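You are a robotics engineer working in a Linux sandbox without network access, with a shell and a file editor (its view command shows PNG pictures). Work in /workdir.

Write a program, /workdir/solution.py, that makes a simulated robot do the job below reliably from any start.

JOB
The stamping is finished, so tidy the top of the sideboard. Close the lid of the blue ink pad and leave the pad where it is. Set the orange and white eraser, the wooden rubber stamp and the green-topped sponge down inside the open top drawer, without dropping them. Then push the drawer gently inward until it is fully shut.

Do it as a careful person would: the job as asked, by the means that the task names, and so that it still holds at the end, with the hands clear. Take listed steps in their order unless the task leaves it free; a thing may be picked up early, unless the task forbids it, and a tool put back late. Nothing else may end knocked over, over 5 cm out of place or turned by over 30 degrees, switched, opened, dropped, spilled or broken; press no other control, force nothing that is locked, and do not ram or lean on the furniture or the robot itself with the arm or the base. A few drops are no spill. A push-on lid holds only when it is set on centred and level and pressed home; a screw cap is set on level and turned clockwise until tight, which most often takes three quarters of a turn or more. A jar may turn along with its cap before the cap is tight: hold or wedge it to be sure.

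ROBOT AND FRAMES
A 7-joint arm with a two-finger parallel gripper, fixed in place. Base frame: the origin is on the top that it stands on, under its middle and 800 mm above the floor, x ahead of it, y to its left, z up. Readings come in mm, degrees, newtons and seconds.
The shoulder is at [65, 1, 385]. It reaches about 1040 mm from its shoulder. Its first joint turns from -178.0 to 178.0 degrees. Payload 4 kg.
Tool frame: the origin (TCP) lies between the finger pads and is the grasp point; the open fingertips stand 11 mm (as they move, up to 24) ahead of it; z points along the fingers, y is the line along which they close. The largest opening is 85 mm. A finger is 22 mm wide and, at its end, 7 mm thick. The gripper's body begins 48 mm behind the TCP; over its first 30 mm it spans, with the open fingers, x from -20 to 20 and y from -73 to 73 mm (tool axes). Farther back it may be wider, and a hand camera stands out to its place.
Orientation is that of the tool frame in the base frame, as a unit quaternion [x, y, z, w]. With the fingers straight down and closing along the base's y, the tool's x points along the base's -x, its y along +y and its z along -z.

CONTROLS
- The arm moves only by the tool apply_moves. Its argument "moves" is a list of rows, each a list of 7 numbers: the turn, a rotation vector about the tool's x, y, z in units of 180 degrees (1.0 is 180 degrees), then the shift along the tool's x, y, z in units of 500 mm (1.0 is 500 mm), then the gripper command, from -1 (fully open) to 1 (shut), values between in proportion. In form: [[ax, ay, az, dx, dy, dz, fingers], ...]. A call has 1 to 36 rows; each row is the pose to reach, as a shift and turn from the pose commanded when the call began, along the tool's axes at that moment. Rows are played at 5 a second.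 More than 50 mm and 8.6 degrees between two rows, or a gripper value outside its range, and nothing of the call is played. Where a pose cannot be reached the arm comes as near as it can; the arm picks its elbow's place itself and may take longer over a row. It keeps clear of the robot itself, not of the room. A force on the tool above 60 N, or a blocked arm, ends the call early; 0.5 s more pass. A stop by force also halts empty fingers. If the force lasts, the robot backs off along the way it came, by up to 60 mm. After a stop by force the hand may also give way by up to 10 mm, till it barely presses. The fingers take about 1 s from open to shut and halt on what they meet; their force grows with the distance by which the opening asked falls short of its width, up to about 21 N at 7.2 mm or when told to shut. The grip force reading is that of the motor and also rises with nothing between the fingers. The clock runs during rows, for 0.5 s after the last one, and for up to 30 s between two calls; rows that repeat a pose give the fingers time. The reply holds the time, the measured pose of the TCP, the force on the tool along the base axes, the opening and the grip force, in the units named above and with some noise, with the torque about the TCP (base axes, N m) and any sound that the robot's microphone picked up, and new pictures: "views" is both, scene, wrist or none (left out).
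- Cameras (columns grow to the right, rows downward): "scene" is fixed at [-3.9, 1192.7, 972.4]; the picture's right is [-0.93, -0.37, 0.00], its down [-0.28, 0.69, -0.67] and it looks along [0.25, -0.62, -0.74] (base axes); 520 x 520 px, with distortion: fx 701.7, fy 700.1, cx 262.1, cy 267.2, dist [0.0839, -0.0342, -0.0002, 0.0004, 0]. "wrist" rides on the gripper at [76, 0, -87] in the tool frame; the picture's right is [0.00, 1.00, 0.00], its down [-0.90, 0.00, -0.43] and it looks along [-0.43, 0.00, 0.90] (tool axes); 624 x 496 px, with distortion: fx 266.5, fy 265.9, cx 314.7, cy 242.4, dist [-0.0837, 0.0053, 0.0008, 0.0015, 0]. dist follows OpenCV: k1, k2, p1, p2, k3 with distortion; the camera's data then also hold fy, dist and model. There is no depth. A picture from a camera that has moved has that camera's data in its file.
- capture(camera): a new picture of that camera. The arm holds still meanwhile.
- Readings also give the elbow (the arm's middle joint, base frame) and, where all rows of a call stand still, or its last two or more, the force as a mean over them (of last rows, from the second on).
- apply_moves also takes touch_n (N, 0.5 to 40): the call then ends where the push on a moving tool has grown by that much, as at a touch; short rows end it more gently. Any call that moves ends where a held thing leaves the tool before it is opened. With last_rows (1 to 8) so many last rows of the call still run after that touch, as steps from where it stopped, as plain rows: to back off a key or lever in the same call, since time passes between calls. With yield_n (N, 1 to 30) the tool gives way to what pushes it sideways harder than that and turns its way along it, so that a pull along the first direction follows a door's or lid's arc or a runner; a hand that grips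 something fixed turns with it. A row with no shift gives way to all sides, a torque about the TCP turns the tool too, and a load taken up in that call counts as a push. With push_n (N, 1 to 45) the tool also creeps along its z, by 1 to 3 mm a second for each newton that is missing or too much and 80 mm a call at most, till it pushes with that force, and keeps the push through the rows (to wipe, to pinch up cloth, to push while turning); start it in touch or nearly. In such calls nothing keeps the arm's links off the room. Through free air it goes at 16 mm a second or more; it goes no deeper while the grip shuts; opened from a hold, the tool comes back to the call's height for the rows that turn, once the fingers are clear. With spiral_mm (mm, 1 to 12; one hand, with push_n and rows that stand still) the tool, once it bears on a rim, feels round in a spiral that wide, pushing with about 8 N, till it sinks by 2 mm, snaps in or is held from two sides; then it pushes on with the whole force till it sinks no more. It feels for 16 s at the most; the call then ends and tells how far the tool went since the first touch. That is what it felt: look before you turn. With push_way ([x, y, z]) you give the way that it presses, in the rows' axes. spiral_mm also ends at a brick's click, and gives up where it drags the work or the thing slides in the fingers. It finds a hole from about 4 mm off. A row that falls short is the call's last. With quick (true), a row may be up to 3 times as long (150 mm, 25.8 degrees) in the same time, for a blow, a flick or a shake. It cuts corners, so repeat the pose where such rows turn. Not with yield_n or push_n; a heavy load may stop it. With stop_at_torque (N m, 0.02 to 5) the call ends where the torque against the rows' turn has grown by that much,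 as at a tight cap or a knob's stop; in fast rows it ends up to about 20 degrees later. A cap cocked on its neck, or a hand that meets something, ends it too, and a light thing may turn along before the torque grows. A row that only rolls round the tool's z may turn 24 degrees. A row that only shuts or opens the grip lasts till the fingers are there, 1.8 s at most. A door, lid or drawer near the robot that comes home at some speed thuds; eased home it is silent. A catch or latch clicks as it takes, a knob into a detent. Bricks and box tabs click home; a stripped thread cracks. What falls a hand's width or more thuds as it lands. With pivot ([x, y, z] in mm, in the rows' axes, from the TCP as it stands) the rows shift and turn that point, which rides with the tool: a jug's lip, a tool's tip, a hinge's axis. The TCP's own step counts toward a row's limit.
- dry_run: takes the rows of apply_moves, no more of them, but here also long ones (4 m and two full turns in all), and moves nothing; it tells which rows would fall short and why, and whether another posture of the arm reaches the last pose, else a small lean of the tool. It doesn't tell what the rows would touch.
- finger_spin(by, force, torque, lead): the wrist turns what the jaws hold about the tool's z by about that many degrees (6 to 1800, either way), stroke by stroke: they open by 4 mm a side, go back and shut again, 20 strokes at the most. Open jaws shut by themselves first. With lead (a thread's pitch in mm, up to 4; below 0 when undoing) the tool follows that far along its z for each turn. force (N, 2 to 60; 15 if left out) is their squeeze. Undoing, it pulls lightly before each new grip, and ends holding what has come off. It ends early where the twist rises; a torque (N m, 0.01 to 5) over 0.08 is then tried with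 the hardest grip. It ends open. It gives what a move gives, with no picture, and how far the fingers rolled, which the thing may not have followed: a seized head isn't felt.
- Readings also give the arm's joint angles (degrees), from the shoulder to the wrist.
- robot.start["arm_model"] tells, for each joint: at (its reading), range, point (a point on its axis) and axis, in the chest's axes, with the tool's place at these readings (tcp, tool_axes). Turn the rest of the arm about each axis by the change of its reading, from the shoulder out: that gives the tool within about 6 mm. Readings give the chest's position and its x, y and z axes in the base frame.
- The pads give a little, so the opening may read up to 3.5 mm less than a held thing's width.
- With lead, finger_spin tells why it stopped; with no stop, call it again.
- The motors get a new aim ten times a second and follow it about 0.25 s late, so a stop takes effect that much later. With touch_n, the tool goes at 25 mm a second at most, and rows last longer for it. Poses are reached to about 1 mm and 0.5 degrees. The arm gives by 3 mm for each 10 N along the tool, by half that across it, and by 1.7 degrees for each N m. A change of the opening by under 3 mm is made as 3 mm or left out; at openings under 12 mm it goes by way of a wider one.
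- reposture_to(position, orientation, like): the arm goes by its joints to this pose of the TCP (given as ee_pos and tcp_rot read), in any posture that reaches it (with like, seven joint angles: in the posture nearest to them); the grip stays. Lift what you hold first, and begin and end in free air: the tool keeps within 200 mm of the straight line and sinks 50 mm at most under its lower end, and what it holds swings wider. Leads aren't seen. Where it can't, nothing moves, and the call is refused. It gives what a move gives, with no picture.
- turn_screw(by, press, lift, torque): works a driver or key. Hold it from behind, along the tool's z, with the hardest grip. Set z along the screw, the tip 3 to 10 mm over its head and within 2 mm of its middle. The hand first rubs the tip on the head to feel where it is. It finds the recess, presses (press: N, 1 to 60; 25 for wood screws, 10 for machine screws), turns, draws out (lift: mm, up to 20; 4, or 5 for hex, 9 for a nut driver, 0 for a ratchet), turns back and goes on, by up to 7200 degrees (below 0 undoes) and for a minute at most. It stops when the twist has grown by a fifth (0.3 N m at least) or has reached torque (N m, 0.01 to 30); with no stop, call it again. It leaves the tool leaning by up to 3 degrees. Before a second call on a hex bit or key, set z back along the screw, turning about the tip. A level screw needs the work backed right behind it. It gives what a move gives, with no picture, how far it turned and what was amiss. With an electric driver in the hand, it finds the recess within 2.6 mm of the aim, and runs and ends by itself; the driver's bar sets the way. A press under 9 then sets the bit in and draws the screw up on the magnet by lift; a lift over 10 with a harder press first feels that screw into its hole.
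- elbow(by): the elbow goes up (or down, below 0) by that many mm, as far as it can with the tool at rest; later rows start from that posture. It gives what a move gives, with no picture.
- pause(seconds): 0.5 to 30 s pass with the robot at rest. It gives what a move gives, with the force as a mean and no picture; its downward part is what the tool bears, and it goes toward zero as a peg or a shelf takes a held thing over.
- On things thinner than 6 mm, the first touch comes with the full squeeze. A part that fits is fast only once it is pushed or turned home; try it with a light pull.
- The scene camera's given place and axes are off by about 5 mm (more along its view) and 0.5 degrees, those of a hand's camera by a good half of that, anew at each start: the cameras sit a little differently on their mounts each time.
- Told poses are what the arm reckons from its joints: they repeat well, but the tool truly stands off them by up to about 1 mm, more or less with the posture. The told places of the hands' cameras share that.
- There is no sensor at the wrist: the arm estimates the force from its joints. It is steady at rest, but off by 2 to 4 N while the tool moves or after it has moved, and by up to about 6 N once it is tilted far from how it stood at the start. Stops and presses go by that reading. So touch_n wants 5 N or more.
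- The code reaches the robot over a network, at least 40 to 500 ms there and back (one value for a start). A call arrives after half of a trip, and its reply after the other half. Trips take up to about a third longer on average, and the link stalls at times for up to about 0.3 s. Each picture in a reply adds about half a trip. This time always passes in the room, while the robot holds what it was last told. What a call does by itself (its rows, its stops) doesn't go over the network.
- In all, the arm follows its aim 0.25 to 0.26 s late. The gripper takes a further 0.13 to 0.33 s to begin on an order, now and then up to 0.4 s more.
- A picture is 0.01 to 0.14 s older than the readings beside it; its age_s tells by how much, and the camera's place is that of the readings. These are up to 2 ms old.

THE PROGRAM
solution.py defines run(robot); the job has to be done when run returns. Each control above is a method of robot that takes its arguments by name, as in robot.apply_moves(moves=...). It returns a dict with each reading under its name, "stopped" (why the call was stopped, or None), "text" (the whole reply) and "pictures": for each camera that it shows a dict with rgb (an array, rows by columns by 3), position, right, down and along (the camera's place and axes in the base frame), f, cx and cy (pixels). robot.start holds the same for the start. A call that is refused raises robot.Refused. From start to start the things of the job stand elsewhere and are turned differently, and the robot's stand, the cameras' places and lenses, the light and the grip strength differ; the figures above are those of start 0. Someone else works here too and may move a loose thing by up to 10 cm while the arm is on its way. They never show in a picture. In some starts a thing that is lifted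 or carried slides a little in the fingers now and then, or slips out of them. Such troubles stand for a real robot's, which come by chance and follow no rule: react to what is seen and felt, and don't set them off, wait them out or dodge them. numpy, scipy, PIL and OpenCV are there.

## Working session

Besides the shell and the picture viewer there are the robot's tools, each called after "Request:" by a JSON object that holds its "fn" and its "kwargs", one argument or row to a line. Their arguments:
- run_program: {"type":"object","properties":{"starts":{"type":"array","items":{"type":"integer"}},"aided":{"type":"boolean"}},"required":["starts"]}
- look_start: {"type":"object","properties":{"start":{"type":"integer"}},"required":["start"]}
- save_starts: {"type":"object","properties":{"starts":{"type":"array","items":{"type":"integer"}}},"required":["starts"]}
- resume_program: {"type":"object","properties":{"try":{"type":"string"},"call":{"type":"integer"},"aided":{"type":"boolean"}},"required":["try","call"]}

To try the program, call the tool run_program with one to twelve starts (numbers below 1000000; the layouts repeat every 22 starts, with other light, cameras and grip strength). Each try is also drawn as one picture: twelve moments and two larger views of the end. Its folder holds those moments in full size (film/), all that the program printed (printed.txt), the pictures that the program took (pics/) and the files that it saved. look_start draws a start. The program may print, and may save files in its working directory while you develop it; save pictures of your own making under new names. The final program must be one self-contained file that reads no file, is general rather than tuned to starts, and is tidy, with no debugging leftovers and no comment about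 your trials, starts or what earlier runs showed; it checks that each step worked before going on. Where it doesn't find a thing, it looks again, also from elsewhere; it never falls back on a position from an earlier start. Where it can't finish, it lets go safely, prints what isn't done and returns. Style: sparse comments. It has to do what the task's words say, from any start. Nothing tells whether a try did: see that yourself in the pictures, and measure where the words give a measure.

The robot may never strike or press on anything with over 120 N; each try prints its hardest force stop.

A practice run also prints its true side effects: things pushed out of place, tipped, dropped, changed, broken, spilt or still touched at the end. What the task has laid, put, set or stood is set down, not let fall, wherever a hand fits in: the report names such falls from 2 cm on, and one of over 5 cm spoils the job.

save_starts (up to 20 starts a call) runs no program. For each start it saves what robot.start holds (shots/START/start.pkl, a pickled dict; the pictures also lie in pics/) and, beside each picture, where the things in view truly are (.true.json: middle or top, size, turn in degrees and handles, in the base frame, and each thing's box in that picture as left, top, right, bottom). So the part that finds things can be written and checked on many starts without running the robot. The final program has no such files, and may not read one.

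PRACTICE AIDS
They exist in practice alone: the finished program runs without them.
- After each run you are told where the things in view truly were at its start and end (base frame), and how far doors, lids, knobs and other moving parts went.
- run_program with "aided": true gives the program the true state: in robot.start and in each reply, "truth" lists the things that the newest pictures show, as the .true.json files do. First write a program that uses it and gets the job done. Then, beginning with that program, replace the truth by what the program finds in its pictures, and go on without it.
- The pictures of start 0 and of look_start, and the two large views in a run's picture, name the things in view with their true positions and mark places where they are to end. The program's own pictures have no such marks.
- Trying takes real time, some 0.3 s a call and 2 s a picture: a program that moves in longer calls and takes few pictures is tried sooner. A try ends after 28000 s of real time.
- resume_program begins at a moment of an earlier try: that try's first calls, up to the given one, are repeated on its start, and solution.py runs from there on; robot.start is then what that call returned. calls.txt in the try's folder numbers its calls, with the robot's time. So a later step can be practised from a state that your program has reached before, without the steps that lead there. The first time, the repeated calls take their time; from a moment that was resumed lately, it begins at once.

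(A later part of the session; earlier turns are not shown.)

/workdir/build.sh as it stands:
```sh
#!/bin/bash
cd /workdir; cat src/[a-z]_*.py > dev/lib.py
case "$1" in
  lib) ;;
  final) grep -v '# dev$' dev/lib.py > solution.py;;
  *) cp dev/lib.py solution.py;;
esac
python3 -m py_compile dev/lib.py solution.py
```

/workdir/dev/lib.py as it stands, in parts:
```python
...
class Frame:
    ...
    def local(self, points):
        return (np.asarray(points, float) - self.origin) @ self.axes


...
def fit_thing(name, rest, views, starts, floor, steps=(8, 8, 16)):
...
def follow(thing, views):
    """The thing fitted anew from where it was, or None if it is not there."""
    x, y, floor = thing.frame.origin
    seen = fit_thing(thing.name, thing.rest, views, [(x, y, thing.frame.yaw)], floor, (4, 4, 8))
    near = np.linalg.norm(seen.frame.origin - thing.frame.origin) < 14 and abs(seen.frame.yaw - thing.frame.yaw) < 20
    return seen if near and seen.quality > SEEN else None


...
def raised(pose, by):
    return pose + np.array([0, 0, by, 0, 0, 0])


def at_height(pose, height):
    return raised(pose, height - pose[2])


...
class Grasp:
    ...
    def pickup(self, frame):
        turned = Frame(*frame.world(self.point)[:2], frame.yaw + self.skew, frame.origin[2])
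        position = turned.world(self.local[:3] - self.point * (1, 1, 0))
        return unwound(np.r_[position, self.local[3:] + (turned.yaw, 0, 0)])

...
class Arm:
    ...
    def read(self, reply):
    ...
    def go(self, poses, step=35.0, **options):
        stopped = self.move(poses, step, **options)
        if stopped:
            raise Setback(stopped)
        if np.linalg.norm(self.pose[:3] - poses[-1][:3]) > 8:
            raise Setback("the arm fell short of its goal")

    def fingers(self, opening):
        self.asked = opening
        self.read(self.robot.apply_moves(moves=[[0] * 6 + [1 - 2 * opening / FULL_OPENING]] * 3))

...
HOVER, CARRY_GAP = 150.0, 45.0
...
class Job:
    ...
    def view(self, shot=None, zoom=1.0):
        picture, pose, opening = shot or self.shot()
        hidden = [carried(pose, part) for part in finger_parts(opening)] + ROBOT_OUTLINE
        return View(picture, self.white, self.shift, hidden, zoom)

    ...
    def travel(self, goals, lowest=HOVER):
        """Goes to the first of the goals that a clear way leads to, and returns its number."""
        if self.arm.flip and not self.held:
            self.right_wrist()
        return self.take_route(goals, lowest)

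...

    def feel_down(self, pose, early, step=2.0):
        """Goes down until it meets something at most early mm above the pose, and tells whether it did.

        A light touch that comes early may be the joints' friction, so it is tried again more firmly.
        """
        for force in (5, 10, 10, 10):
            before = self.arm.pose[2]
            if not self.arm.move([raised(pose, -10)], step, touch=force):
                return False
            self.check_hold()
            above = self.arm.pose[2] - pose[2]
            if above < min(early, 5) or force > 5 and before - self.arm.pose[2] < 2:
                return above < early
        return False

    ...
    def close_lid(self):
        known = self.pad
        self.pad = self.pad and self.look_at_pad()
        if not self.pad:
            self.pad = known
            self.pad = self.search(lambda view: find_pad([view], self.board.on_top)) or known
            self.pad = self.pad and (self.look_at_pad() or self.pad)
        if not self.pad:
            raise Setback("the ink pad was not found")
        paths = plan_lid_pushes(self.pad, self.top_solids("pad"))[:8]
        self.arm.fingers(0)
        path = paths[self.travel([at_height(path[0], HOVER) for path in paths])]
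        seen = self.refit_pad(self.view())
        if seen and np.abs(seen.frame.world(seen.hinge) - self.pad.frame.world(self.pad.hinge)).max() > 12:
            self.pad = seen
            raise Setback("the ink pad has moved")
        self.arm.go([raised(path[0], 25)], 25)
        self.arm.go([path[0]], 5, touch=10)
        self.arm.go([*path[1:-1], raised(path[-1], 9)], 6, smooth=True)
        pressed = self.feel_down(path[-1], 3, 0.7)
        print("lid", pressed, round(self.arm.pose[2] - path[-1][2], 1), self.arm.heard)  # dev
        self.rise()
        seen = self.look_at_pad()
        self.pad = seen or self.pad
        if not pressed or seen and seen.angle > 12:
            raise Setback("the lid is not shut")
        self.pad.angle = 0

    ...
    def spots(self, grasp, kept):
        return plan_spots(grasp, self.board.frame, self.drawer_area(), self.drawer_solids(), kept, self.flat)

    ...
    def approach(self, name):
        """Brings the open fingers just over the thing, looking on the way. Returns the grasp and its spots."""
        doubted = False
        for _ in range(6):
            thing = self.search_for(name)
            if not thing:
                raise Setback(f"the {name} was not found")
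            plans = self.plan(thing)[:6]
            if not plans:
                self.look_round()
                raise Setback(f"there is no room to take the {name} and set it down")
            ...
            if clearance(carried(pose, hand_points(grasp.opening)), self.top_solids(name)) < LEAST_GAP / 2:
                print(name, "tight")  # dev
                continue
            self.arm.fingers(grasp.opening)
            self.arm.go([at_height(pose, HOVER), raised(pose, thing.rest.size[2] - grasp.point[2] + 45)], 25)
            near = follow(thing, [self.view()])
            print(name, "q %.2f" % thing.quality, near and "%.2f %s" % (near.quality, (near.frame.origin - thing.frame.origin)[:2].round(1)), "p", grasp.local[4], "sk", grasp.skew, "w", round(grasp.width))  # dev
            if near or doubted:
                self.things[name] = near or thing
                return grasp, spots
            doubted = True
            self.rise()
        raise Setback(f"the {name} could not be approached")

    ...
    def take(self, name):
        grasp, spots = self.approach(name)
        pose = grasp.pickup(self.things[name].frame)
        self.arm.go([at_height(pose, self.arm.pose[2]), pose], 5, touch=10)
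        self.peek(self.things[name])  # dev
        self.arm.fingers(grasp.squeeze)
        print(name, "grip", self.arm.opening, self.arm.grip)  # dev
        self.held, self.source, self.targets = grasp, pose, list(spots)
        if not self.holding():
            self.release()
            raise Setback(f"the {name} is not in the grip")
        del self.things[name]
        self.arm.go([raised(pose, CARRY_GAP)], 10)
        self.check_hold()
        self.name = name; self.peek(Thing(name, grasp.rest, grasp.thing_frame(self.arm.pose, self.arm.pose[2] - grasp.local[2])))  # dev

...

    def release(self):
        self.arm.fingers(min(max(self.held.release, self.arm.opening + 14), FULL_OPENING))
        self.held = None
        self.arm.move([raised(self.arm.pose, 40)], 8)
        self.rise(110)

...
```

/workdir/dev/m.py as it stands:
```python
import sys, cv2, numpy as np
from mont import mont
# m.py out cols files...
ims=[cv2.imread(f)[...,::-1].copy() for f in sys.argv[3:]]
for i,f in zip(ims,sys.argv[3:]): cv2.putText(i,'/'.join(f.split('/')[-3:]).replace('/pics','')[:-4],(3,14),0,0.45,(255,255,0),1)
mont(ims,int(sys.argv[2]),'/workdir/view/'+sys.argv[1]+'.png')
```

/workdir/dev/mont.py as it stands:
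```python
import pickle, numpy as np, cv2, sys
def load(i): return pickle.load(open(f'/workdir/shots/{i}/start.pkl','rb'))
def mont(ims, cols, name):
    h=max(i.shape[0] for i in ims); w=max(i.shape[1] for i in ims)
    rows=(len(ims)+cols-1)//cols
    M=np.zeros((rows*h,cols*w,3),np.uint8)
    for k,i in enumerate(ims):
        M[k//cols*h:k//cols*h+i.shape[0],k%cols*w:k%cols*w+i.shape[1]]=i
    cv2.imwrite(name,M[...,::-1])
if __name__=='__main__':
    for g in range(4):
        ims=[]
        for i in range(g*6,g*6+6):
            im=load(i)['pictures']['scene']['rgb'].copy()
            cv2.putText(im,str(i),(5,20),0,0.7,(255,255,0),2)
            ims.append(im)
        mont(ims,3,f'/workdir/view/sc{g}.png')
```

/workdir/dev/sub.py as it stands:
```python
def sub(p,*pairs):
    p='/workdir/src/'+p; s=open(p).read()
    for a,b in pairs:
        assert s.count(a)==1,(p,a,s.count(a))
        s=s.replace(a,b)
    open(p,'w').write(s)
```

Request:
{"fn": "run_program", "kwargs": {
  "starts": [2017,30451,77003,123456,500123,999001,4242,8675]
}}

```text
start 2017: the program ran to its end; ended at 308 s after 156 calls; force stops 0; side effects: none; picture: runs/021_start2017/film.png
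truly, at the start (base frame, mm): ink pad lid middle [304.0, -587.0, 40.0], turned to 110.2 degrees (shut 0.0, open 180.0); eraser middle [217.0, -185.0, 6.0], turned 54.0 degrees; top sideboard drawer inside top [493.0, -285.0, -224.0], turned 135.0 degrees; rubber stamp middle [546.0, -438.0, 39.0], turned -158.0 degrees; sponge middle [416.0, -383.0, 16.0]; top sideboard drawer middle [534.0, -244.0, -170.0], slid to 220.0 (shut 0.0, open 308.0); letter scale tare button middle [623.0, -515.0, 19.0], slid to -0.0 (shut 0.0, open 2.0)
truly, at the end (base frame, mm): ink pad lid middle [342.0, -549.0, 13.0], turned to -0.0 degrees (shut 0.0, open 180.0); top sideboard drawer middle [378.0, -399.0, -170.0], slid to -0.0 (shut 0.0, open 308.0); letter scale tare button middle [623.0, -515.0, 19.0], slid to -0.0 (shut 0.0, open 2.0); ink pad middle [342.0, -549.0, 6.0], turned 45.0 degrees; letter scale middle [601.0, -615.0, 9.0], turned 135.0 degrees
truly, parts that move: ink pad lid turns from 0 (shut) to 180 (open) degrees: 110.2 at the start, -0 to 110.2 on the way, -0 at the end; top sideboard drawer slides from 0 (shut) to 308 (open) mm: 220 at the start, -0 to 220 on the way, -0 at the end; letter scale tare button slides from 0 (shut) to 2 (open) mm: -0 at the start, -0 to -0 on the way, -0 at the end; middle sideboard drawer slides from 0 (shut) to 308 (open) mm: 0 at the start, 0 to 0 on the way, 0 at the end; left sideboard door turns from 0 (shut) to 108 (open) degrees: 0 at the start, 0 to 0 on the way, 0 at the end
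survey [ 478. -300.] 315.3 210 3 2 [-4.   0.3 -1.1]
pad 110 0.8; pad 108 0.9; lid True -0.5 
pad -11 0.94; eraser q 0.95 0.94 [0. 1.] p -12.0 sk 0 w 22
  peek 0.76 [0. 0.] 2eraser grip 22.1 30.9
  peek 0.34 [-1.  0.] 0  peek 0.86 [-2. -1.] 0down [  3. 132.] -90 0.7 22.1 30.6
eraser in drawer [  5. 140.] 0.86
stamp q 0.86 0.85 [ 0.2 -1. ] p 0.0 sk 0 w 32
  peek 0.77 [-0.  0.] -2stamp grip 30.7 30.4
  peek 0.58 [-1.  1.] 2  peek 0.71 [0. 2.] 0down [-48. 124.] -63 -0.2 30.7 30.5
stamp in drawer [-47. 129.] 0.53
sponge q 0.98 0.96 [-0.5  0. ] p 0.0 sk 0 w 60
  peek 0.93 [ 1. -0.] 0sponge grip 45.1 7.2
  peek 0.76 [-2. -2.] 0  peek 0.73 [-2.  1.] 4down [78. 81.] 48 4.3 45.1 7.6
sponge in drawer [79. 79.] 0.76
drawer True -9.5 click [ 0.7  0.5 -0.5]
elbow 195

start 30451: the program ran to its end; ended at 277 s after 154 calls; force stops 0; side effects: none; picture: runs/021_start30451/film.png
truly, at the start (base frame, mm): ink pad lid middle [504.0, -144.0, 40.0], turned to 110.2 degrees (shut 0.0, open 180.0); eraser middle [252.0, -29.0, 6.0], turned -106.0 degrees; top sideboard drawer inside top [550.0, 147.0, -224.0], turned 180.0 degrees; rubber stamp middle [648.0, -150.0, 39.0], turned 65.0 degrees; sponge middle [660.0, -2.0, 16.0]; top sideboard drawer middle [550.0, 205.0, -170.0], slid to 220.0 (shut 0.0, open 308.0); mug middle [274.0, -190.0, 48.0], turned 150.0 degrees; tumbler middle [414.0, -200.0, 46.0], turned 180.0 degrees; ink pad middle [504.0, -90.0, 6.0], turned 90.0 degrees
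truly, at the end (base frame, mm): ink pad lid middle [504.0, -90.0, 13.0], turned to -0.0 degrees (shut 0.0, open 180.0); top sideboard drawer middle [550.0, -15.0, -170.0], slid to -0.0 (shut 0.0, open 308.0); letter scale tare button middle [805.0, 76.0, 19.0], slid to -0.0 (shut 0.0, open 2.0); ink pad middle [504.0, -90.0, 6.0], turned 90.0 degrees; letter scale middle [860.0, -10.0, 9.0], turned 180.0 degrees; tumbler middle [414.0, -200.0, 46.0], turned 180.0 degrees
truly, parts that move: ink pad lid turns from 0 (shut) to 180 (open) degrees: 110.2 at the start, -0 to 110.2 on the way, -0 at the end; top sideboard drawer slides from 0 (shut) to 308 (open) mm: 220 at the start, -0 to 220 on the way, -0 at the end; letter scale tare button slides from 0 (shut) to 2 (open) mm: -0 at the start, -0 to -0 on the way, -0 at the end; middle sideboard drawer slides from 0 (shut) to 308 (open) mm: 0 at the start, 0 to 0 on the way, 0 at the end; right sideboard door turns from 0 (shut) to 108 (open) degrees: 0 at the start, 0 to 0 on the way, 0 at the end; left sideboard door turns from 0 (shut) to 108 (open) degrees: 0 at the start, 0 to 0 on the way, 0 at the end
survey [551. 126.] 0.3 210 3 2 [ 2.3 -2.1  5.6]
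pad 110 0.86; pad 110 0.85; lid True 0.3 thud
pad -12 0.87; eraser q 0.85 0.87 [1.  0.2] p -32.0 sk 0 w 22
  peek 0.67 [-1. -0.] 1eraser grip 21.9 38.1
  peek 0.85 [-0.  1.] 2  peek 0.86 [-0.  3.] 0down [-135.   50.] 39 0.0 21.9 38.0
eraser in drawer [-143.   45.] 0.87
stamp q 0.83 0.80 [-0.2 -0.5] p 0.0 sk 0 w 32
  peek 0.51 [-0. -0.] -2stamp grip 31.3 38.0
  peek 0.35 [-1.  0.] -4  peek 0.63 [0. 0.] 0down [-24. 122.] -96 0.3 31.3 37.8
stamp in drawer [-23. 123.] 0.74
sponge q 0.95 0.95 [-0.5 -0.5] p 0.0 sk 0 w 60
  peek 0.94 [-0.  1.] 0sponge grip 44.8 7.6
  peek 0.77 [ 2. -3.] 0  peek 0.73 [ 2. -2.] 2down [75. 81.] 48 1.1 44.8 7.9
sponge in drawer [72. 78.] 0.78
drawer True -7.9 click [ 2.2 -1.3 -0.6]
elbow 206

start 77003: the program ran to its end; ended at 343 s after 154 calls; force stops 0; side effects: none; picture: runs/021_start77003/film.png
truly, at the start (base frame, mm): ink pad lid middle [504.0, -144.0, 40.0], turned to 110.2 degrees (shut 0.0, open 180.0); eraser middle [252.0, -29.0, 6.0], turned -106.0 degrees; top sideboard drawer inside top [550.0, 147.0, -224.0], turned 180.0 degrees; rubber stamp middle [648.0, -150.0, 39.0], turned 65.0 degrees; sponge middle [660.0, -2.0, 16.0]; top sideboard drawer middle [550.0, 205.0, -170.0], slid to 220.0 (shut 0.0, open 308.0); ink pad middle [504.0, -90.0, 6.0], turned 90.0 degrees; tumbler middle [414.0, -200.0, 46.0], turned 180.0 degrees; mug middle [274.0, -190.0, 48.0], turned 150.0 degrees; letter scale tare button middle [805.0, 76.0, 19.0], slid to -0.0 (shut 0.0, open 2.0)
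truly, at the end (base frame, mm): ink pad lid middle [504.0, -90.0, 13.0], turned to -0.0 degrees (shut 0.0, open 180.0); top sideboard drawer middle [550.0, -15.0, -170.0], slid to -0.0 (shut 0.0, open 308.0); letter scale tare button middle [805.0, 76.0, 19.0], slid to -0.0 (shut 0.0, open 2.0); ink pad middle [504.0, -90.0, 6.0], turned 90.0 degrees; letter scale middle [860.0, -10.0, 9.0], turned 180.0 degrees; tumbler middle [414.0, -200.0, 46.0], turned 180.0 degrees
truly, parts that move: ink pad lid turns from 0 (shut) to 180 (open) degrees: 110.2 at the start, -0 to 110.2 on the way, -0 at the end; top sideboard drawer slides from 0 (shut) to 308 (open) mm: 220 at the start, -0 to 220 on the way, -0 at the end; letter scale tare button slides from 0 (shut) to 2 (open) mm: -0 at the start, -0 to -0 on the way, -0 at the end; middle sideboard drawer slides from 0 (shut) to 308 (open) mm: 0 at the start, 0 to 0 on the way, 0 at the end; right sideboard door turns from 0 (shut) to 108 (open) degrees: 0 at the start, 0 to 0 on the way, 0 at the end; left sideboard door turns from 0 (shut) to 108 (open) degrees: 0 at the start, 0 to 0 on the way, 0 at the end
survey [550. 127.] 359.8 209 3 2 [1.  2.  0.4]
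pad 110 0.87; pad 110 0.86; lid True -0.5 thud
pad -11 0.78; eraser q 0.85 0.84 [-0.5  1.8] p -32.0 sk 0 w 22
  peek 0.77 [-1.  1.] 0eraser grip 22.1 35.2
  peek 0.82 [-2.  1.] -1  peek 0.84 [-2. -1.] -2down [-135.   48.] 42 0.2 22.1 34.4
eraser in drawer [-126.   58.] 0.75
stamp q 0.80 0.76 [ 0.  -0.2] p 0.0 sk 0 w 32
  peek 0.50 [-1.  0.] 1stamp grip 31.2 35.0
  peek 0.22 [2. 1.] -1  peek 0.60 [3. 5.] -4down [-24. 124.] -93 -0.7 31.2 34.6
stamp in drawer [-25. 127.] 0.71
sponge q 0.95 0.95 [-1. -1.] p 0.0 sk 0 w 60
  peek 0.97 [-1.  0.] 0sponge grip 45.1 8.2
  peek 0.75 [-4. -2.] 0  peek 0.71 [-5. -0.] 2down [75. 81.] 48 2.9 45.6 7.8
sponge in drawer [80. 85.] 0.77
drawer True -10.5 click [ 0.8  0.9 -2.5]
elbow 174

start 123456: the program ran to its end; ended at 271 s after 155 calls; force stops 0; side effects: none; picture: runs/021_start123456/film.png
truly, at the start (base frame, mm): ink pad lid middle [407.0, 274.0, 40.0], turned to 110.2 degrees (shut 0.0, open 180.0); eraser middle [13.0, 245.0, 6.0], turned 37.0 degrees; top sideboard drawer inside top [214.0, 493.0, -224.0], turned -135.0 degrees; rubber stamp middle [282.0, 388.0, 39.0], turned -147.0 degrees; sponge middle [233.0, 228.0, 16.0]; top sideboard drawer middle [173.0, 534.0, -170.0], slid to 220.0 (shut 0.0, open 308.0); ink pad middle [368.0, 312.0, 6.0], turned 135.0 degrees; tumbler middle [383.0, 170.0, 46.0], turned -135.0 degrees
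truly, at the end (base frame, mm): ink pad lid middle [368.0, 312.0, 13.0], turned to -0.0 degrees (shut 0.0, open 180.0); top sideboard drawer middle [329.0, 378.0, -170.0], slid to -0.0 (shut 0.0, open 308.0); letter scale tare button middle [445.0, 623.0, 19.0], slid to -0.0 (shut 0.0, open 2.0); ink pad middle [368.0, 312.0, 6.0], turned 135.0 degrees; letter scale middle [545.0, 601.0, 9.0], turned -135.0 degrees; tumbler middle [383.0, 170.0, 46.0], turned -135.0 degrees
truly, parts that move: ink pad lid turns from 0 (shut) to 180 (open) degrees: 110.2 at the start, -0 to 110.2 on the way, -0 at the end; top sideboard drawer slides from 0 (shut) to 308 (open) mm: 220 at the start, -0 to 220 on the way, -0 at the end; letter scale tare button slides from 0 (shut) to 2 (open) mm: -0 at the start, -0 to -0 on the way, -0 at the end; middle sideboard drawer slides from 0 (shut) to 308 (open) mm: 0 at the start, 0 to 0 on the way, 0 at the end; right sideboard door turns from 0 (shut) to 108 (open) degrees: 0 at the start, 0 to 0 on the way, 0 at the end; left sideboard door turns from 0 (shut) to 108 (open) degrees: 0 at the start, 0 to 0 on the way, 0 at the end
survey [230. 480.] 45.1 210 3 2 [-0.6  0.9  3.4]
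pad 110 0.88; pad 111 0.84; lid True -0.4 thud
pad -13 0.96; eraser q 0.81 0.69 [0.  0.8] p -32.0 sk 20 w 22
  peek 0.65 [3. 1.] 0eraser grip 22.1 40.1
  peek 0.39 [-2.  2.] 0  peek 0.00 [-28. -29.] 8down [-123.   50.] 36 -0.7 22.1 40.0
eraser in drawer [-146.   30.] 0.63
stamp q 0.88 0.86 [0. 0.] p 0.0 sk 0 w 32
  peek 0.79 [0. 2.] 0stamp grip 31.1 40.4
  peek 0.79 [2. 1.] 0  peek 0.64 [-2. -2.] 0down [-24. 124.] -93 -0.0 31.1 39.6
stamp in drawer [-26. 122.] 0.62
sponge q 0.96 0.97 [-1.  0.] p 0.0 sk 0 w 60
  peek 0.96 [ 0. -0.] -1sponge grip 45.1 8.0
  peek 0.76 [4. 1.] -1  peek 0.71 [ 4. -0.] 2down [75. 81.] 48 3.7 45.1 7.9
sponge in drawer [75. 82.] 0.76
drawer True -9.6 click [-4.2  2.   0.3]
elbow 193

start 500123: the program ran to its end; ended at 321 s after 167 calls; force stops 0; side effects: none; picture: runs/021_start500123/film.png
truly, at the start (base frame, mm): ink pad lid middle [505.0, -144.0, 40.0], turned to 110.2 degrees (shut 0.0, open 180.0); eraser middle [238.0, -74.0, 6.0], turned 168.0 degrees; top sideboard drawer inside top [550.0, 147.0, -224.0], turned 180.0 degrees; rubber stamp middle [537.0, -181.0, 39.0], turned 89.0 degrees; sponge middle [381.0, -57.0, 16.0]; top sideboard drawer middle [550.0, 205.0, -170.0], slid to 220.0 (shut 0.0, open 308.0)
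truly, at the end (base frame, mm): ink pad lid middle [505.0, -90.0, 13.0], turned to -0.0 degrees (shut 0.0, open 180.0); top sideboard drawer middle [550.0, -15.0, -170.0], slid to -0.0 (shut 0.0, open 308.0); letter scale tare button middle [805.0, 76.0, 19.0], slid to -0.0 (shut 0.0, open 2.0); ink pad middle [505.0, -90.0, 6.0], turned 90.0 degrees; letter scale middle [860.0, -10.0, 9.0], turned 180.0 degrees; tumbler middle [415.0, -200.0, 46.0], turned 180.0 degrees
truly, parts that move: ink pad lid turns from 0 (shut) to 180 (open) degrees: 110.2 at the start, -0 to 110.2 on the way, -0 at the end; top sideboard drawer slides from 0 (shut) to 308 (open) mm: 220 at the start, -0 to 220 on the way, -0 at the end; letter scale tare button slides from 0 (shut) to 2 (open) mm: -0 at the start, -0 to -0 on the way, -0 at the end; middle sideboard drawer slides from 0 (shut) to 308 (open) mm: 0 at the start, 0 to 0 on the way, 0 at the end; left sideboard door turns from 0 (shut) to 108 (open) degrees: 0 at the start, 0 to 0 on the way, 0 at the end
survey [552. 125.] 360.2 209 2 2 [-0.8 -0.2  2.5]
pad 109 0.86; pad 105 0.31; lid True -0.9 thud
pad -13 0.96; eraser q 0.92 0.89 [0.5 0.8] p -12.0 sk 0 w 22
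  peek 0.85 [-1. -0.] 0eraser grip 22.0 40.6
  peek 0.43 [-1.  1.] 2  peek 0.89 [-0. -1.] 0down [  3. 131.] -90 -0.5 22.0 40.9
eraser in drawer [  6. 138.] 0.87
stamp q 0.81 0.74 [0.5 0.5] p 0.0 sk 0 w 32
  peek 0.32 [ 0. -1.] -8stamp grip 31.2 40.5
  peek 0.13 [-1.  4.] 0  peek 0.59 [2. 3.] -4down [-51. 121.] -96 -0.4 31.2 40.6
stamp in drawer [-47. 122.] 0.68
sponge q 0.96 0.96 [0.  0.5] p 0.0 sk 0 w 60
  peek 0.91 [ 0. -1.] 0sponge grip 44.5 9.0
  peek 0.70 [-3.  1.] -1  peek 0.69 [-3.  2.] 2down [75. 76.] 54 3.3 44.5 8.5
sponge in drawer [81. 74.] 0.77
drawer True -8.6 click [-0.8  0.5  0.1]
elbow 176

start 999001: the program ran to its end; ended at 293 s after 154 calls; force stops 0; side effects: none; picture: runs/021_start999001/film.png
truly, at the start (base frame, mm): ink pad lid middle [504.0, -144.0, 40.0], turned to 110.2 degrees (shut 0.0, open 180.0); eraser middle [252.0, -29.0, 6.0], turned -106.0 degrees; top sideboard drawer inside top [550.0, 147.0, -224.0], turned 180.0 degrees; rubber stamp middle [648.0, -150.0, 39.0], turned 65.0 degrees; sponge middle [660.0, -2.0, 16.0]; top sideboard drawer middle [550.0, 205.0, -170.0], slid to 220.0 (shut 0.0, open 308.0); tumbler middle [414.0, -200.0, 46.0], turned 180.0 degrees; mug middle [274.0, -190.0, 48.0], turned 150.0 degrees; ink pad middle [504.0, -90.0, 6.0], turned 90.0 degrees
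truly, at the end (base frame, mm): ink pad lid middle [504.0, -90.0, 13.0], turned to -0.0 degrees (shut 0.0, open 180.0); top sideboard drawer middle [550.0, -15.0, -170.0], slid to -0.0 (shut 0.0, open 308.0); letter scale tare button middle [805.0, 76.0, 19.0], slid to -0.0 (shut 0.0, open 2.0); ink pad middle [504.0, -90.0, 6.0], turned 90.0 degrees; letter scale middle [860.0, -10.0, 9.0], turned 180.0 degrees; tumbler middle [414.0, -200.0, 46.0], turned 180.0 degrees
truly, parts that move: ink pad lid turns from 0 (shut) to 180 (open) degrees: 110.2 at the start, -0 to 110.2 on the way, -0 at the end; top sideboard drawer slides from 0 (shut) to 308 (open) mm: 220 at the start, -0 to 220 on the way, -0 at the end; letter scale tare button slides from 0 (shut) to 2 (open) mm: -0 at the start, -0 to -0 on the way, -0 at the end; middle sideboard drawer slides from 0 (shut) to 308 (open) mm: 0 at the start, 0 to 0 on the way, 0 at the end; right sideboard door turns from 0 (shut) to 108 (open) degrees: 0 at the start, 0 to 0 on the way, 0 at the end; left sideboard door turns from 0 (shut) to 108 (open) degrees: 0 at the start, 0 to 0 on the way, 0 at the end
survey [548. 128.] 359.9 210 3 2 [-1.5  1.9  5.2]
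pad 110 0.88; pad 111 0.88; lid True -0.1 thud
pad -11 0.95; eraser q 0.86 0.89 [1.2 0. ] p -32.0 sk 0 w 22
  peek 0.71 [-2.  1.] 0eraser grip 22.0 28.3
  peek 0.84 [-2. -1.] -1  peek 0.85 [-1. -1.] -1down [-135.   48.] 42 -0.1 22.0 28.9
eraser in drawer [-143.   43.] 0.86
stamp q 0.84 0.76 [0.  0.5] p 0.0 sk 0 w 32
  peek 0.56 [-2. -1.] 0stamp grip 31.2 29.3
  peek 0.30 [ 1. -2.] 0  peek 0.63 [-0.  3.] 0down [-27. 122.] -96 -0.2 31.2 28.7
stamp in drawer [-31. 123.] 0.59
sponge q 0.96 0.95 [ 0.  -0.5] p 0.0 sk 0 w 60
  peek 0.96 [0. 1.] 0sponge grip 46.0 7.7
  peek 0.77 [-3. -1.] 0  peek 0.73 [-4.  1.] 3down [75. 81.] 48 3.8 46.0 8.1
sponge in drawer [72. 81.] 0.76
drawer True -11.4 click [ 1.8  2.6 -3. ]
elbow 199

start 4242: the program ran to its end; ended at 298 s after 158 calls; force stops 0; side effects: none; picture: runs/021_start4242/film.png
truly, at the start (base frame, mm): ink pad lid middle [505.0, -144.0, 40.0], turned to 110.2 degrees (shut 0.0, open 180.0); eraser middle [188.0, -26.0, 6.0], turned 56.0 degrees; top sideboard drawer inside top [550.0, 147.0, -224.0], turned 180.0 degrees; rubber stamp middle [506.0, -11.0, 39.0], turned -170.0 degrees; sponge middle [403.0, 65.0, 16.0]; top sideboard drawer middle [550.0, 205.0, -170.0], slid to 220.0 (shut 0.0, open 308.0)
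truly, at the end (base frame, mm): ink pad lid middle [505.0, -90.0, 13.0], turned to -0.0 degrees (shut 0.0, open 180.0); top sideboard drawer middle [550.0, -15.0, -170.0], slid to -0.0 (shut 0.0, open 308.0); letter scale tare button middle [805.0, 76.0, 19.0], slid to -0.0 (shut 0.0, open 2.0); ink pad middle [505.0, -90.0, 6.0], turned 90.0 degrees; letter scale middle [860.0, -10.0, 9.0], turned 180.0 degrees; tumbler middle [415.0, -200.0, 46.0], turned 180.0 degrees
truly, parts that move: ink pad lid turns from 0 (shut) to 180 (open) degrees: 110.2 at the start, -0 to 110.2 on the way, -0 at the end; top sideboard drawer slides from 0 (shut) to 308 (open) mm: 220 at the start, -0 to 220 on the way, -0 at the end; letter scale tare button slides from 0 (shut) to 2 (open) mm: -0 at the start, -0 to -0 on the way, -0 at the end; right sideboard door turns from 0 (shut) to 108 (open) degrees: 0 at the start, 0 to 0 on the way, 0 at the end; left sideboard door turns from 0 (shut) to 108 (open) degrees: 0 at the start, 0 to 0 on the way, 0 at the end
survey [550. 128.] 360.1 210 3 2 [-2.4 -0.6 -0.5]
pad 110 0.86; pad 109 0.9; lid True -0.5 
pad -13 0.95; eraser q 0.84 0.85 [0.  0.8] p -32.0 sk 0 w 22
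  peek 0.80 [ 2. -1.] 1eraser grip 22.0 26.5
  peek 0.78 [ 0. -0.] 2  peek 0.28 [0. 0.] 0down [-135.   50.] 39 -1.4 22.0 27.3
eraser in drawer [-143.   48.] 0.83
stamp q 0.58 0.62 [-0.2 -0.2] p 0.0 sk 0 w 32
  peek 0.56 [-1.  1.] 8stamp grip 31.2 27.3
  peek 0.70 [0. 0.] 4  peek 0.70 [0. 1.] 4down [-24. 124.] -93 -0.5 31.2 26.8
stamp in drawer [-23. 127.] 0.61
sponge q 0.97 0.97 [-0.2  0. ] p 0.0 sk 0 w 60
  peek 0.96 [ 0. -0.] 0sponge grip 46.0 7.7
  peek 0.73 [3. 2.] 0  peek 0.70 [3. 1.] 3down [78. 81.] 48 3.4 46.0 7.1
sponge in drawer [75. 83.] 0.76
drawer True -10.4 click [0.3 0.3 1.1]
elbow 146

start 8675: the program ran to its end; ended at 274 s after 151 calls; force stops 0; side effects: none; picture: runs/021_start8675/film.png
truly, at the start (base frame, mm): ink pad lid middle [578.0, 375.0, 40.0], turned to 110.2 degrees (shut 0.0, open 180.0); eraser middle [247.0, 300.0, 6.0], turned 79.0 degrees; top sideboard drawer inside top [285.0, 493.0, -224.0], turned -135.0 degrees; rubber stamp middle [397.0, 541.0, 39.0], turned 179.0 degrees; sponge middle [420.0, 353.0, 16.0]; top sideboard drawer middle [244.0, 534.0, -170.0], slid to 220.0 (shut 0.0, open 308.0); letter scale tare button middle [516.0, 623.0, 19.0], slid to -0.0 (shut 0.0, open 2.0)
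truly, at the end (base frame, mm): ink pad lid middle [540.0, 413.0, 13.0], turned to -0.0 degrees (shut 0.0, open 180.0); top sideboard drawer middle [400.0, 378.0, -170.0], slid to -0.0 (shut 0.0, open 308.0); letter scale tare button middle [516.0, 623.0, 19.0], slid to -0.0 (shut 0.0, open 2.0); ink pad middle [540.0, 413.0, 6.0], turned 135.0 degrees; letter scale middle [615.0, 601.0, 9.0], turned -135.0 degrees; tumbler middle [554.0, 271.0, 46.0], turned -135.0 degrees; mug middle [448.0, 179.0, 48.0], turned -165.0 degrees
truly, parts that move: ink pad lid turns from 0 (shut) to 180 (open) degrees: 110.2 at the start, -0 to 110.2 on the way, -0 at the end; top sideboard drawer slides from 0 (shut) to 308 (open) mm: 220 at the start, -0 to 220 on the way, -0 at the end; letter scale tare button slides from 0 (shut) to 2 (open) mm: -0 at the start, -0 to -0 on the way, -0 at the end; middle sideboard drawer slides from 0 (shut) to 308 (open) mm: 0 at the start, 0 to 0 on the way, 0 at the end; left sideboard door turns from 0 (shut) to 108 (open) degrees: 0 at the start, 0 to 0 on the way, 0 at the end
survey [301. 478.] 45.2 210 3 2 [-0.1 -1.5  3. ]
pad 110 0.86; pad 111 0.87; lid True -0.4 thud
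pad -12 0.96; eraser q 0.88 0.88 [-1.  -0.2] p -12.0 sk 0 w 22
  peek 0.82 [ 0. -1.] 1eraser grip 22.0 32.7
  peek 0.62 [ 1. -1.] -2  peek 0.44 [ 2. -0.] 1down [  3. 132.] -90 -0.1 22.0 33.1
eraser in drawer [  5. 132.] 0.82
stamp q 0.85 0.83 [0.  0.5] p 0.0 sk 0 w 32
  peek 0.75 [0. 1.] -2stamp grip 31.2 32.7
  peek 0.66 [ 1. -1.] -4  peek 0.66 [-1.  1.] -2down [-51. 124.] -93 0.5 31.2 33.4
stamp in drawer [-51. 121.] 0.65
sponge q 0.96 0.96 [0.5 0. ] p 0.0 sk 0 w 60
  peek 0.96 [ 0. -1.] -1sponge grip 45.6 7.6
  peek 0.78 [3. 1.] -1  peek 0.74 [ 3. -1.] 0down [81. 81.] 48 4.2 45.6 6.8
sponge in drawer [82. 79.] 0.76
drawer True -8.3 click [-1.6  3.3  1.5]
elbow 159
```

```bash
cd /workdir; ls runs/021_start123456/pics | grep wrist.png | tr '\n' ' '; cd dev; R=../runs/021_start123456/pics; python m.py a 3 $(ls $R/*wrist.png | sed -n 9,14p)
```

```text
000_wrist.png 008_wrist.png 019_wrist.png 029_wrist.png 034_wrist.png 040_wrist.png 047_wrist.png 063_wrist.png 071_wrist.png 075_wrist.png 078_wrist.png 081_wrist.png 087_wrist.png 100_wrist.png 106_wrist.png 110_wrist.png 112_wrist.png 116_wrist.png 126_wrist.png 138_wrist.png 144_wrist.png 149_wrist.png 152_wrist.png 155_wrist.png 158_wrist.png 163_wrist.png 175_wrist.png 
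```

View /workdir/view/a.png

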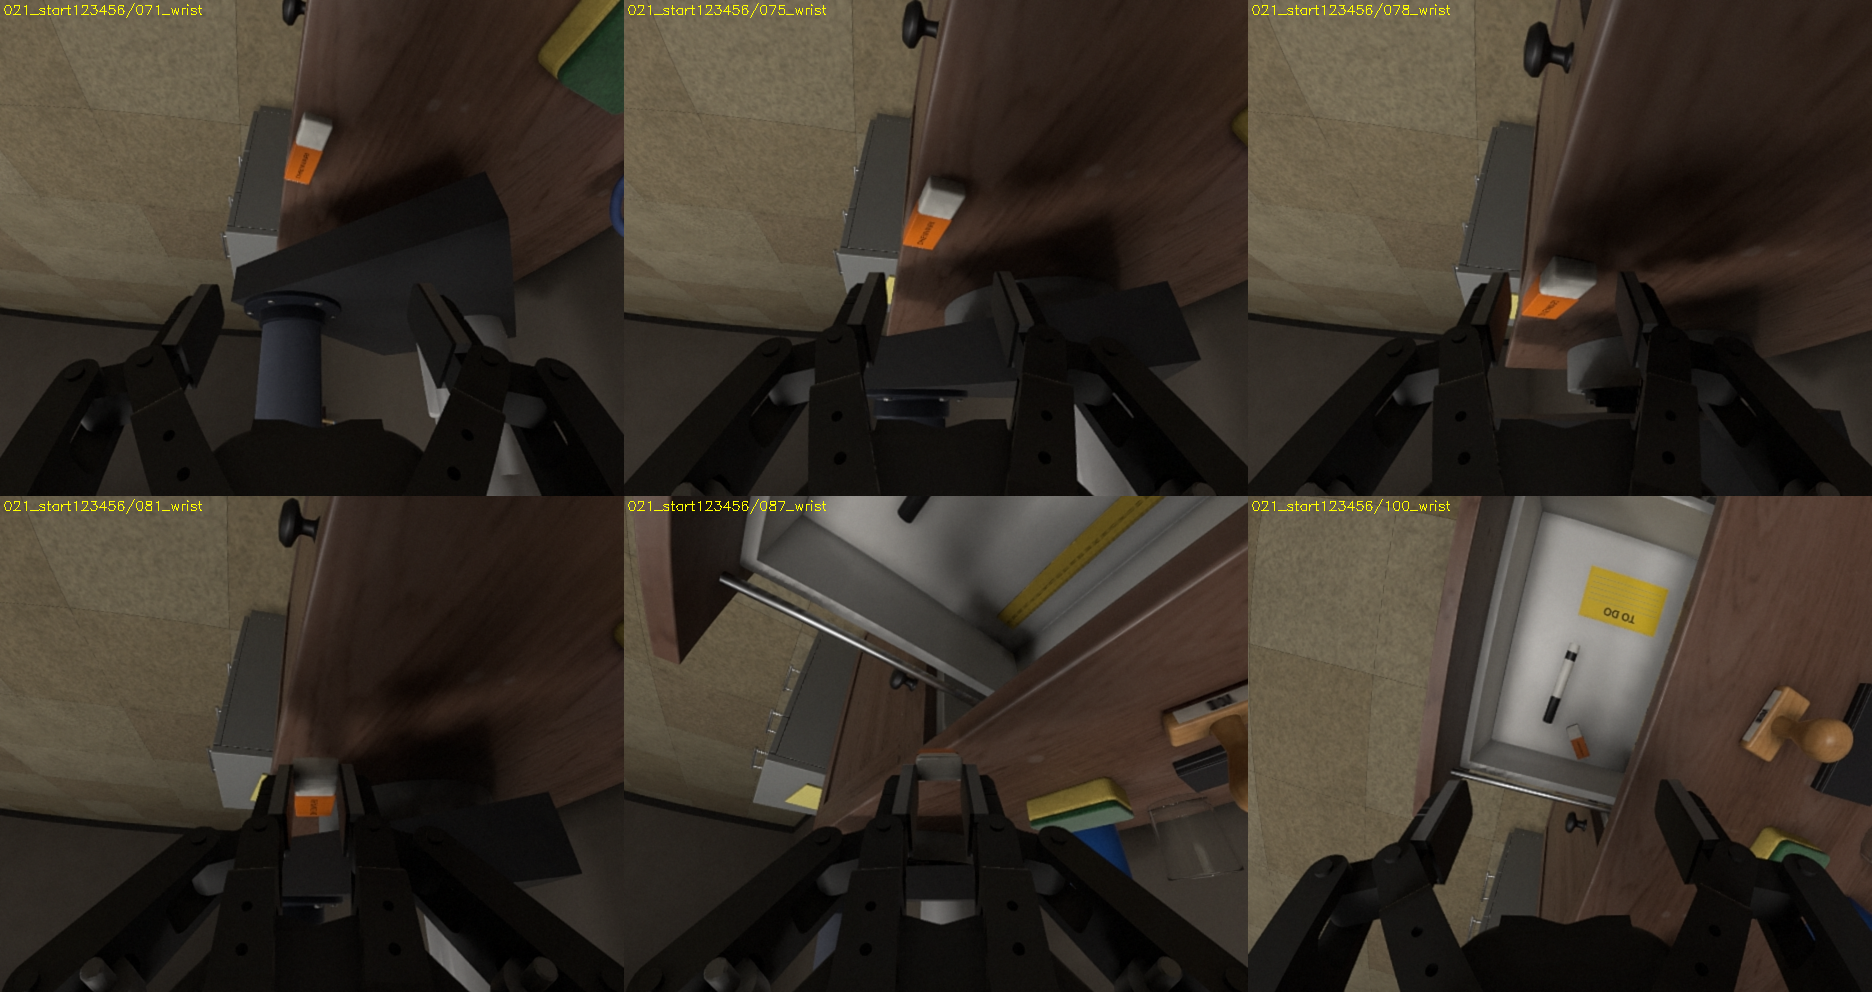

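```bash
cd /workdir/dev
python - <<'E'
from sub import sub
import re
p='/workdir/src/f_job.py'; s=open(p).read()
s='\n'.join(l for l in s.split('\n') if 'peek' not in l and 'seen = fit_thing(thing.name' not in l)
s=s.replace('\n\n\n    def release','\n\n    def release')
open(p,'w').write(s)
sub('f_job.py',
('''        self.arm.go([*path[1:-1], raised(path[-1], 9)], 6, smooth=True)
        pressed = self.feel_down(path[-1], 3, 0.7)
''','''        self.arm.go(list(path[1:-1]), 6, smooth=True)
        pressed = self.feel_down(path[-1], 3)
'''),
('''    def feel_down(self, pose, early, step=2.0):''','''    def feel_down(self, pose, early):'''),
('''[raised(pose, -10)], step, touch=force)''','''[raised(pose, -10)], 2.0, touch=force)'''),
('''        """Brings the open fingers just over the thing, looking on the way. Returns the grasp and its spots."""
''','''        """Brings the open fingers round the thing, looking on the way. Returns the grasp, its pose and its spots.

        The hand shades the thing from close by, so a close look that fails is heeded only once.
        """
'''),
('''                self.things[name] = near or thing
                return grasp, spots
            doubted = True
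''','''                thing = self.things[name] = near or thing
                pose = grasp.pickup(thing.frame)
                self.arm.go([at_height(pose, self.arm.pose[2]), pose], 5, touch=10)
                if doubted or follow(thing, [self.view()]):
                    return grasp, pose, spots
            print(name, "doubted")  # dev
            doubted = True
'''),
('''        grasp, spots = self.approach(name)
        pose = grasp.pickup(self.things[name].frame)
        self.arm.go([at_height(pose, self.arm.pose[2]), pose], 5, touch=10)
''','''        grasp, pose, spots = self.approach(name)
'''))
E
cd ..; ./build.sh lib; cat > dev/exp3.py <<'E'


_take, _set_down = Job.take, Job.set_down
SLIPPED = set()


def slip(job):
    asked = job.arm.asked
    job.arm.fingers(min(job.arm.opening + 12, 85))
    job.arm.fingers(asked)


def take(self, name):
    _take(self, name)
    if name not in SLIPPED:
        SLIPPED.add(name)
        mode = MODE[name]
        if mode > 0:
            goal = at_height(self.targets[0], self.arm.pose[2])
            pose = self.arm.pose.copy()
            pose[:2] += (goal[:2] - pose[:2]) / np.linalg.norm(goal[:2] - pose[:2]) * 15
            pose[2] += 35
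            pose[4] += 20
            self.arm.go([pose], 25)
        if mode == 2:
            self.travel([at_height(p, self.held.local[2] + CARRY_GAP) for p in self.targets], self.held.local[2] + CARRY_GAP)
        slip(self)
        print("SLIP", name, mode)


Job.take = take
_run = run


def run(robot):
    global MODE
    k = int(abs(robot.start["ee_pos"][0] * 10)) % 3
    MODE = {"eraser": k, "stamp": (k + 1) % 3, "sponge": (k + 2) % 3}
    _run(robot)
E
cat dev/lib.py dev/exp3.py > solution.py; python -m py_compile solution.py
```

```text
(no output)
```

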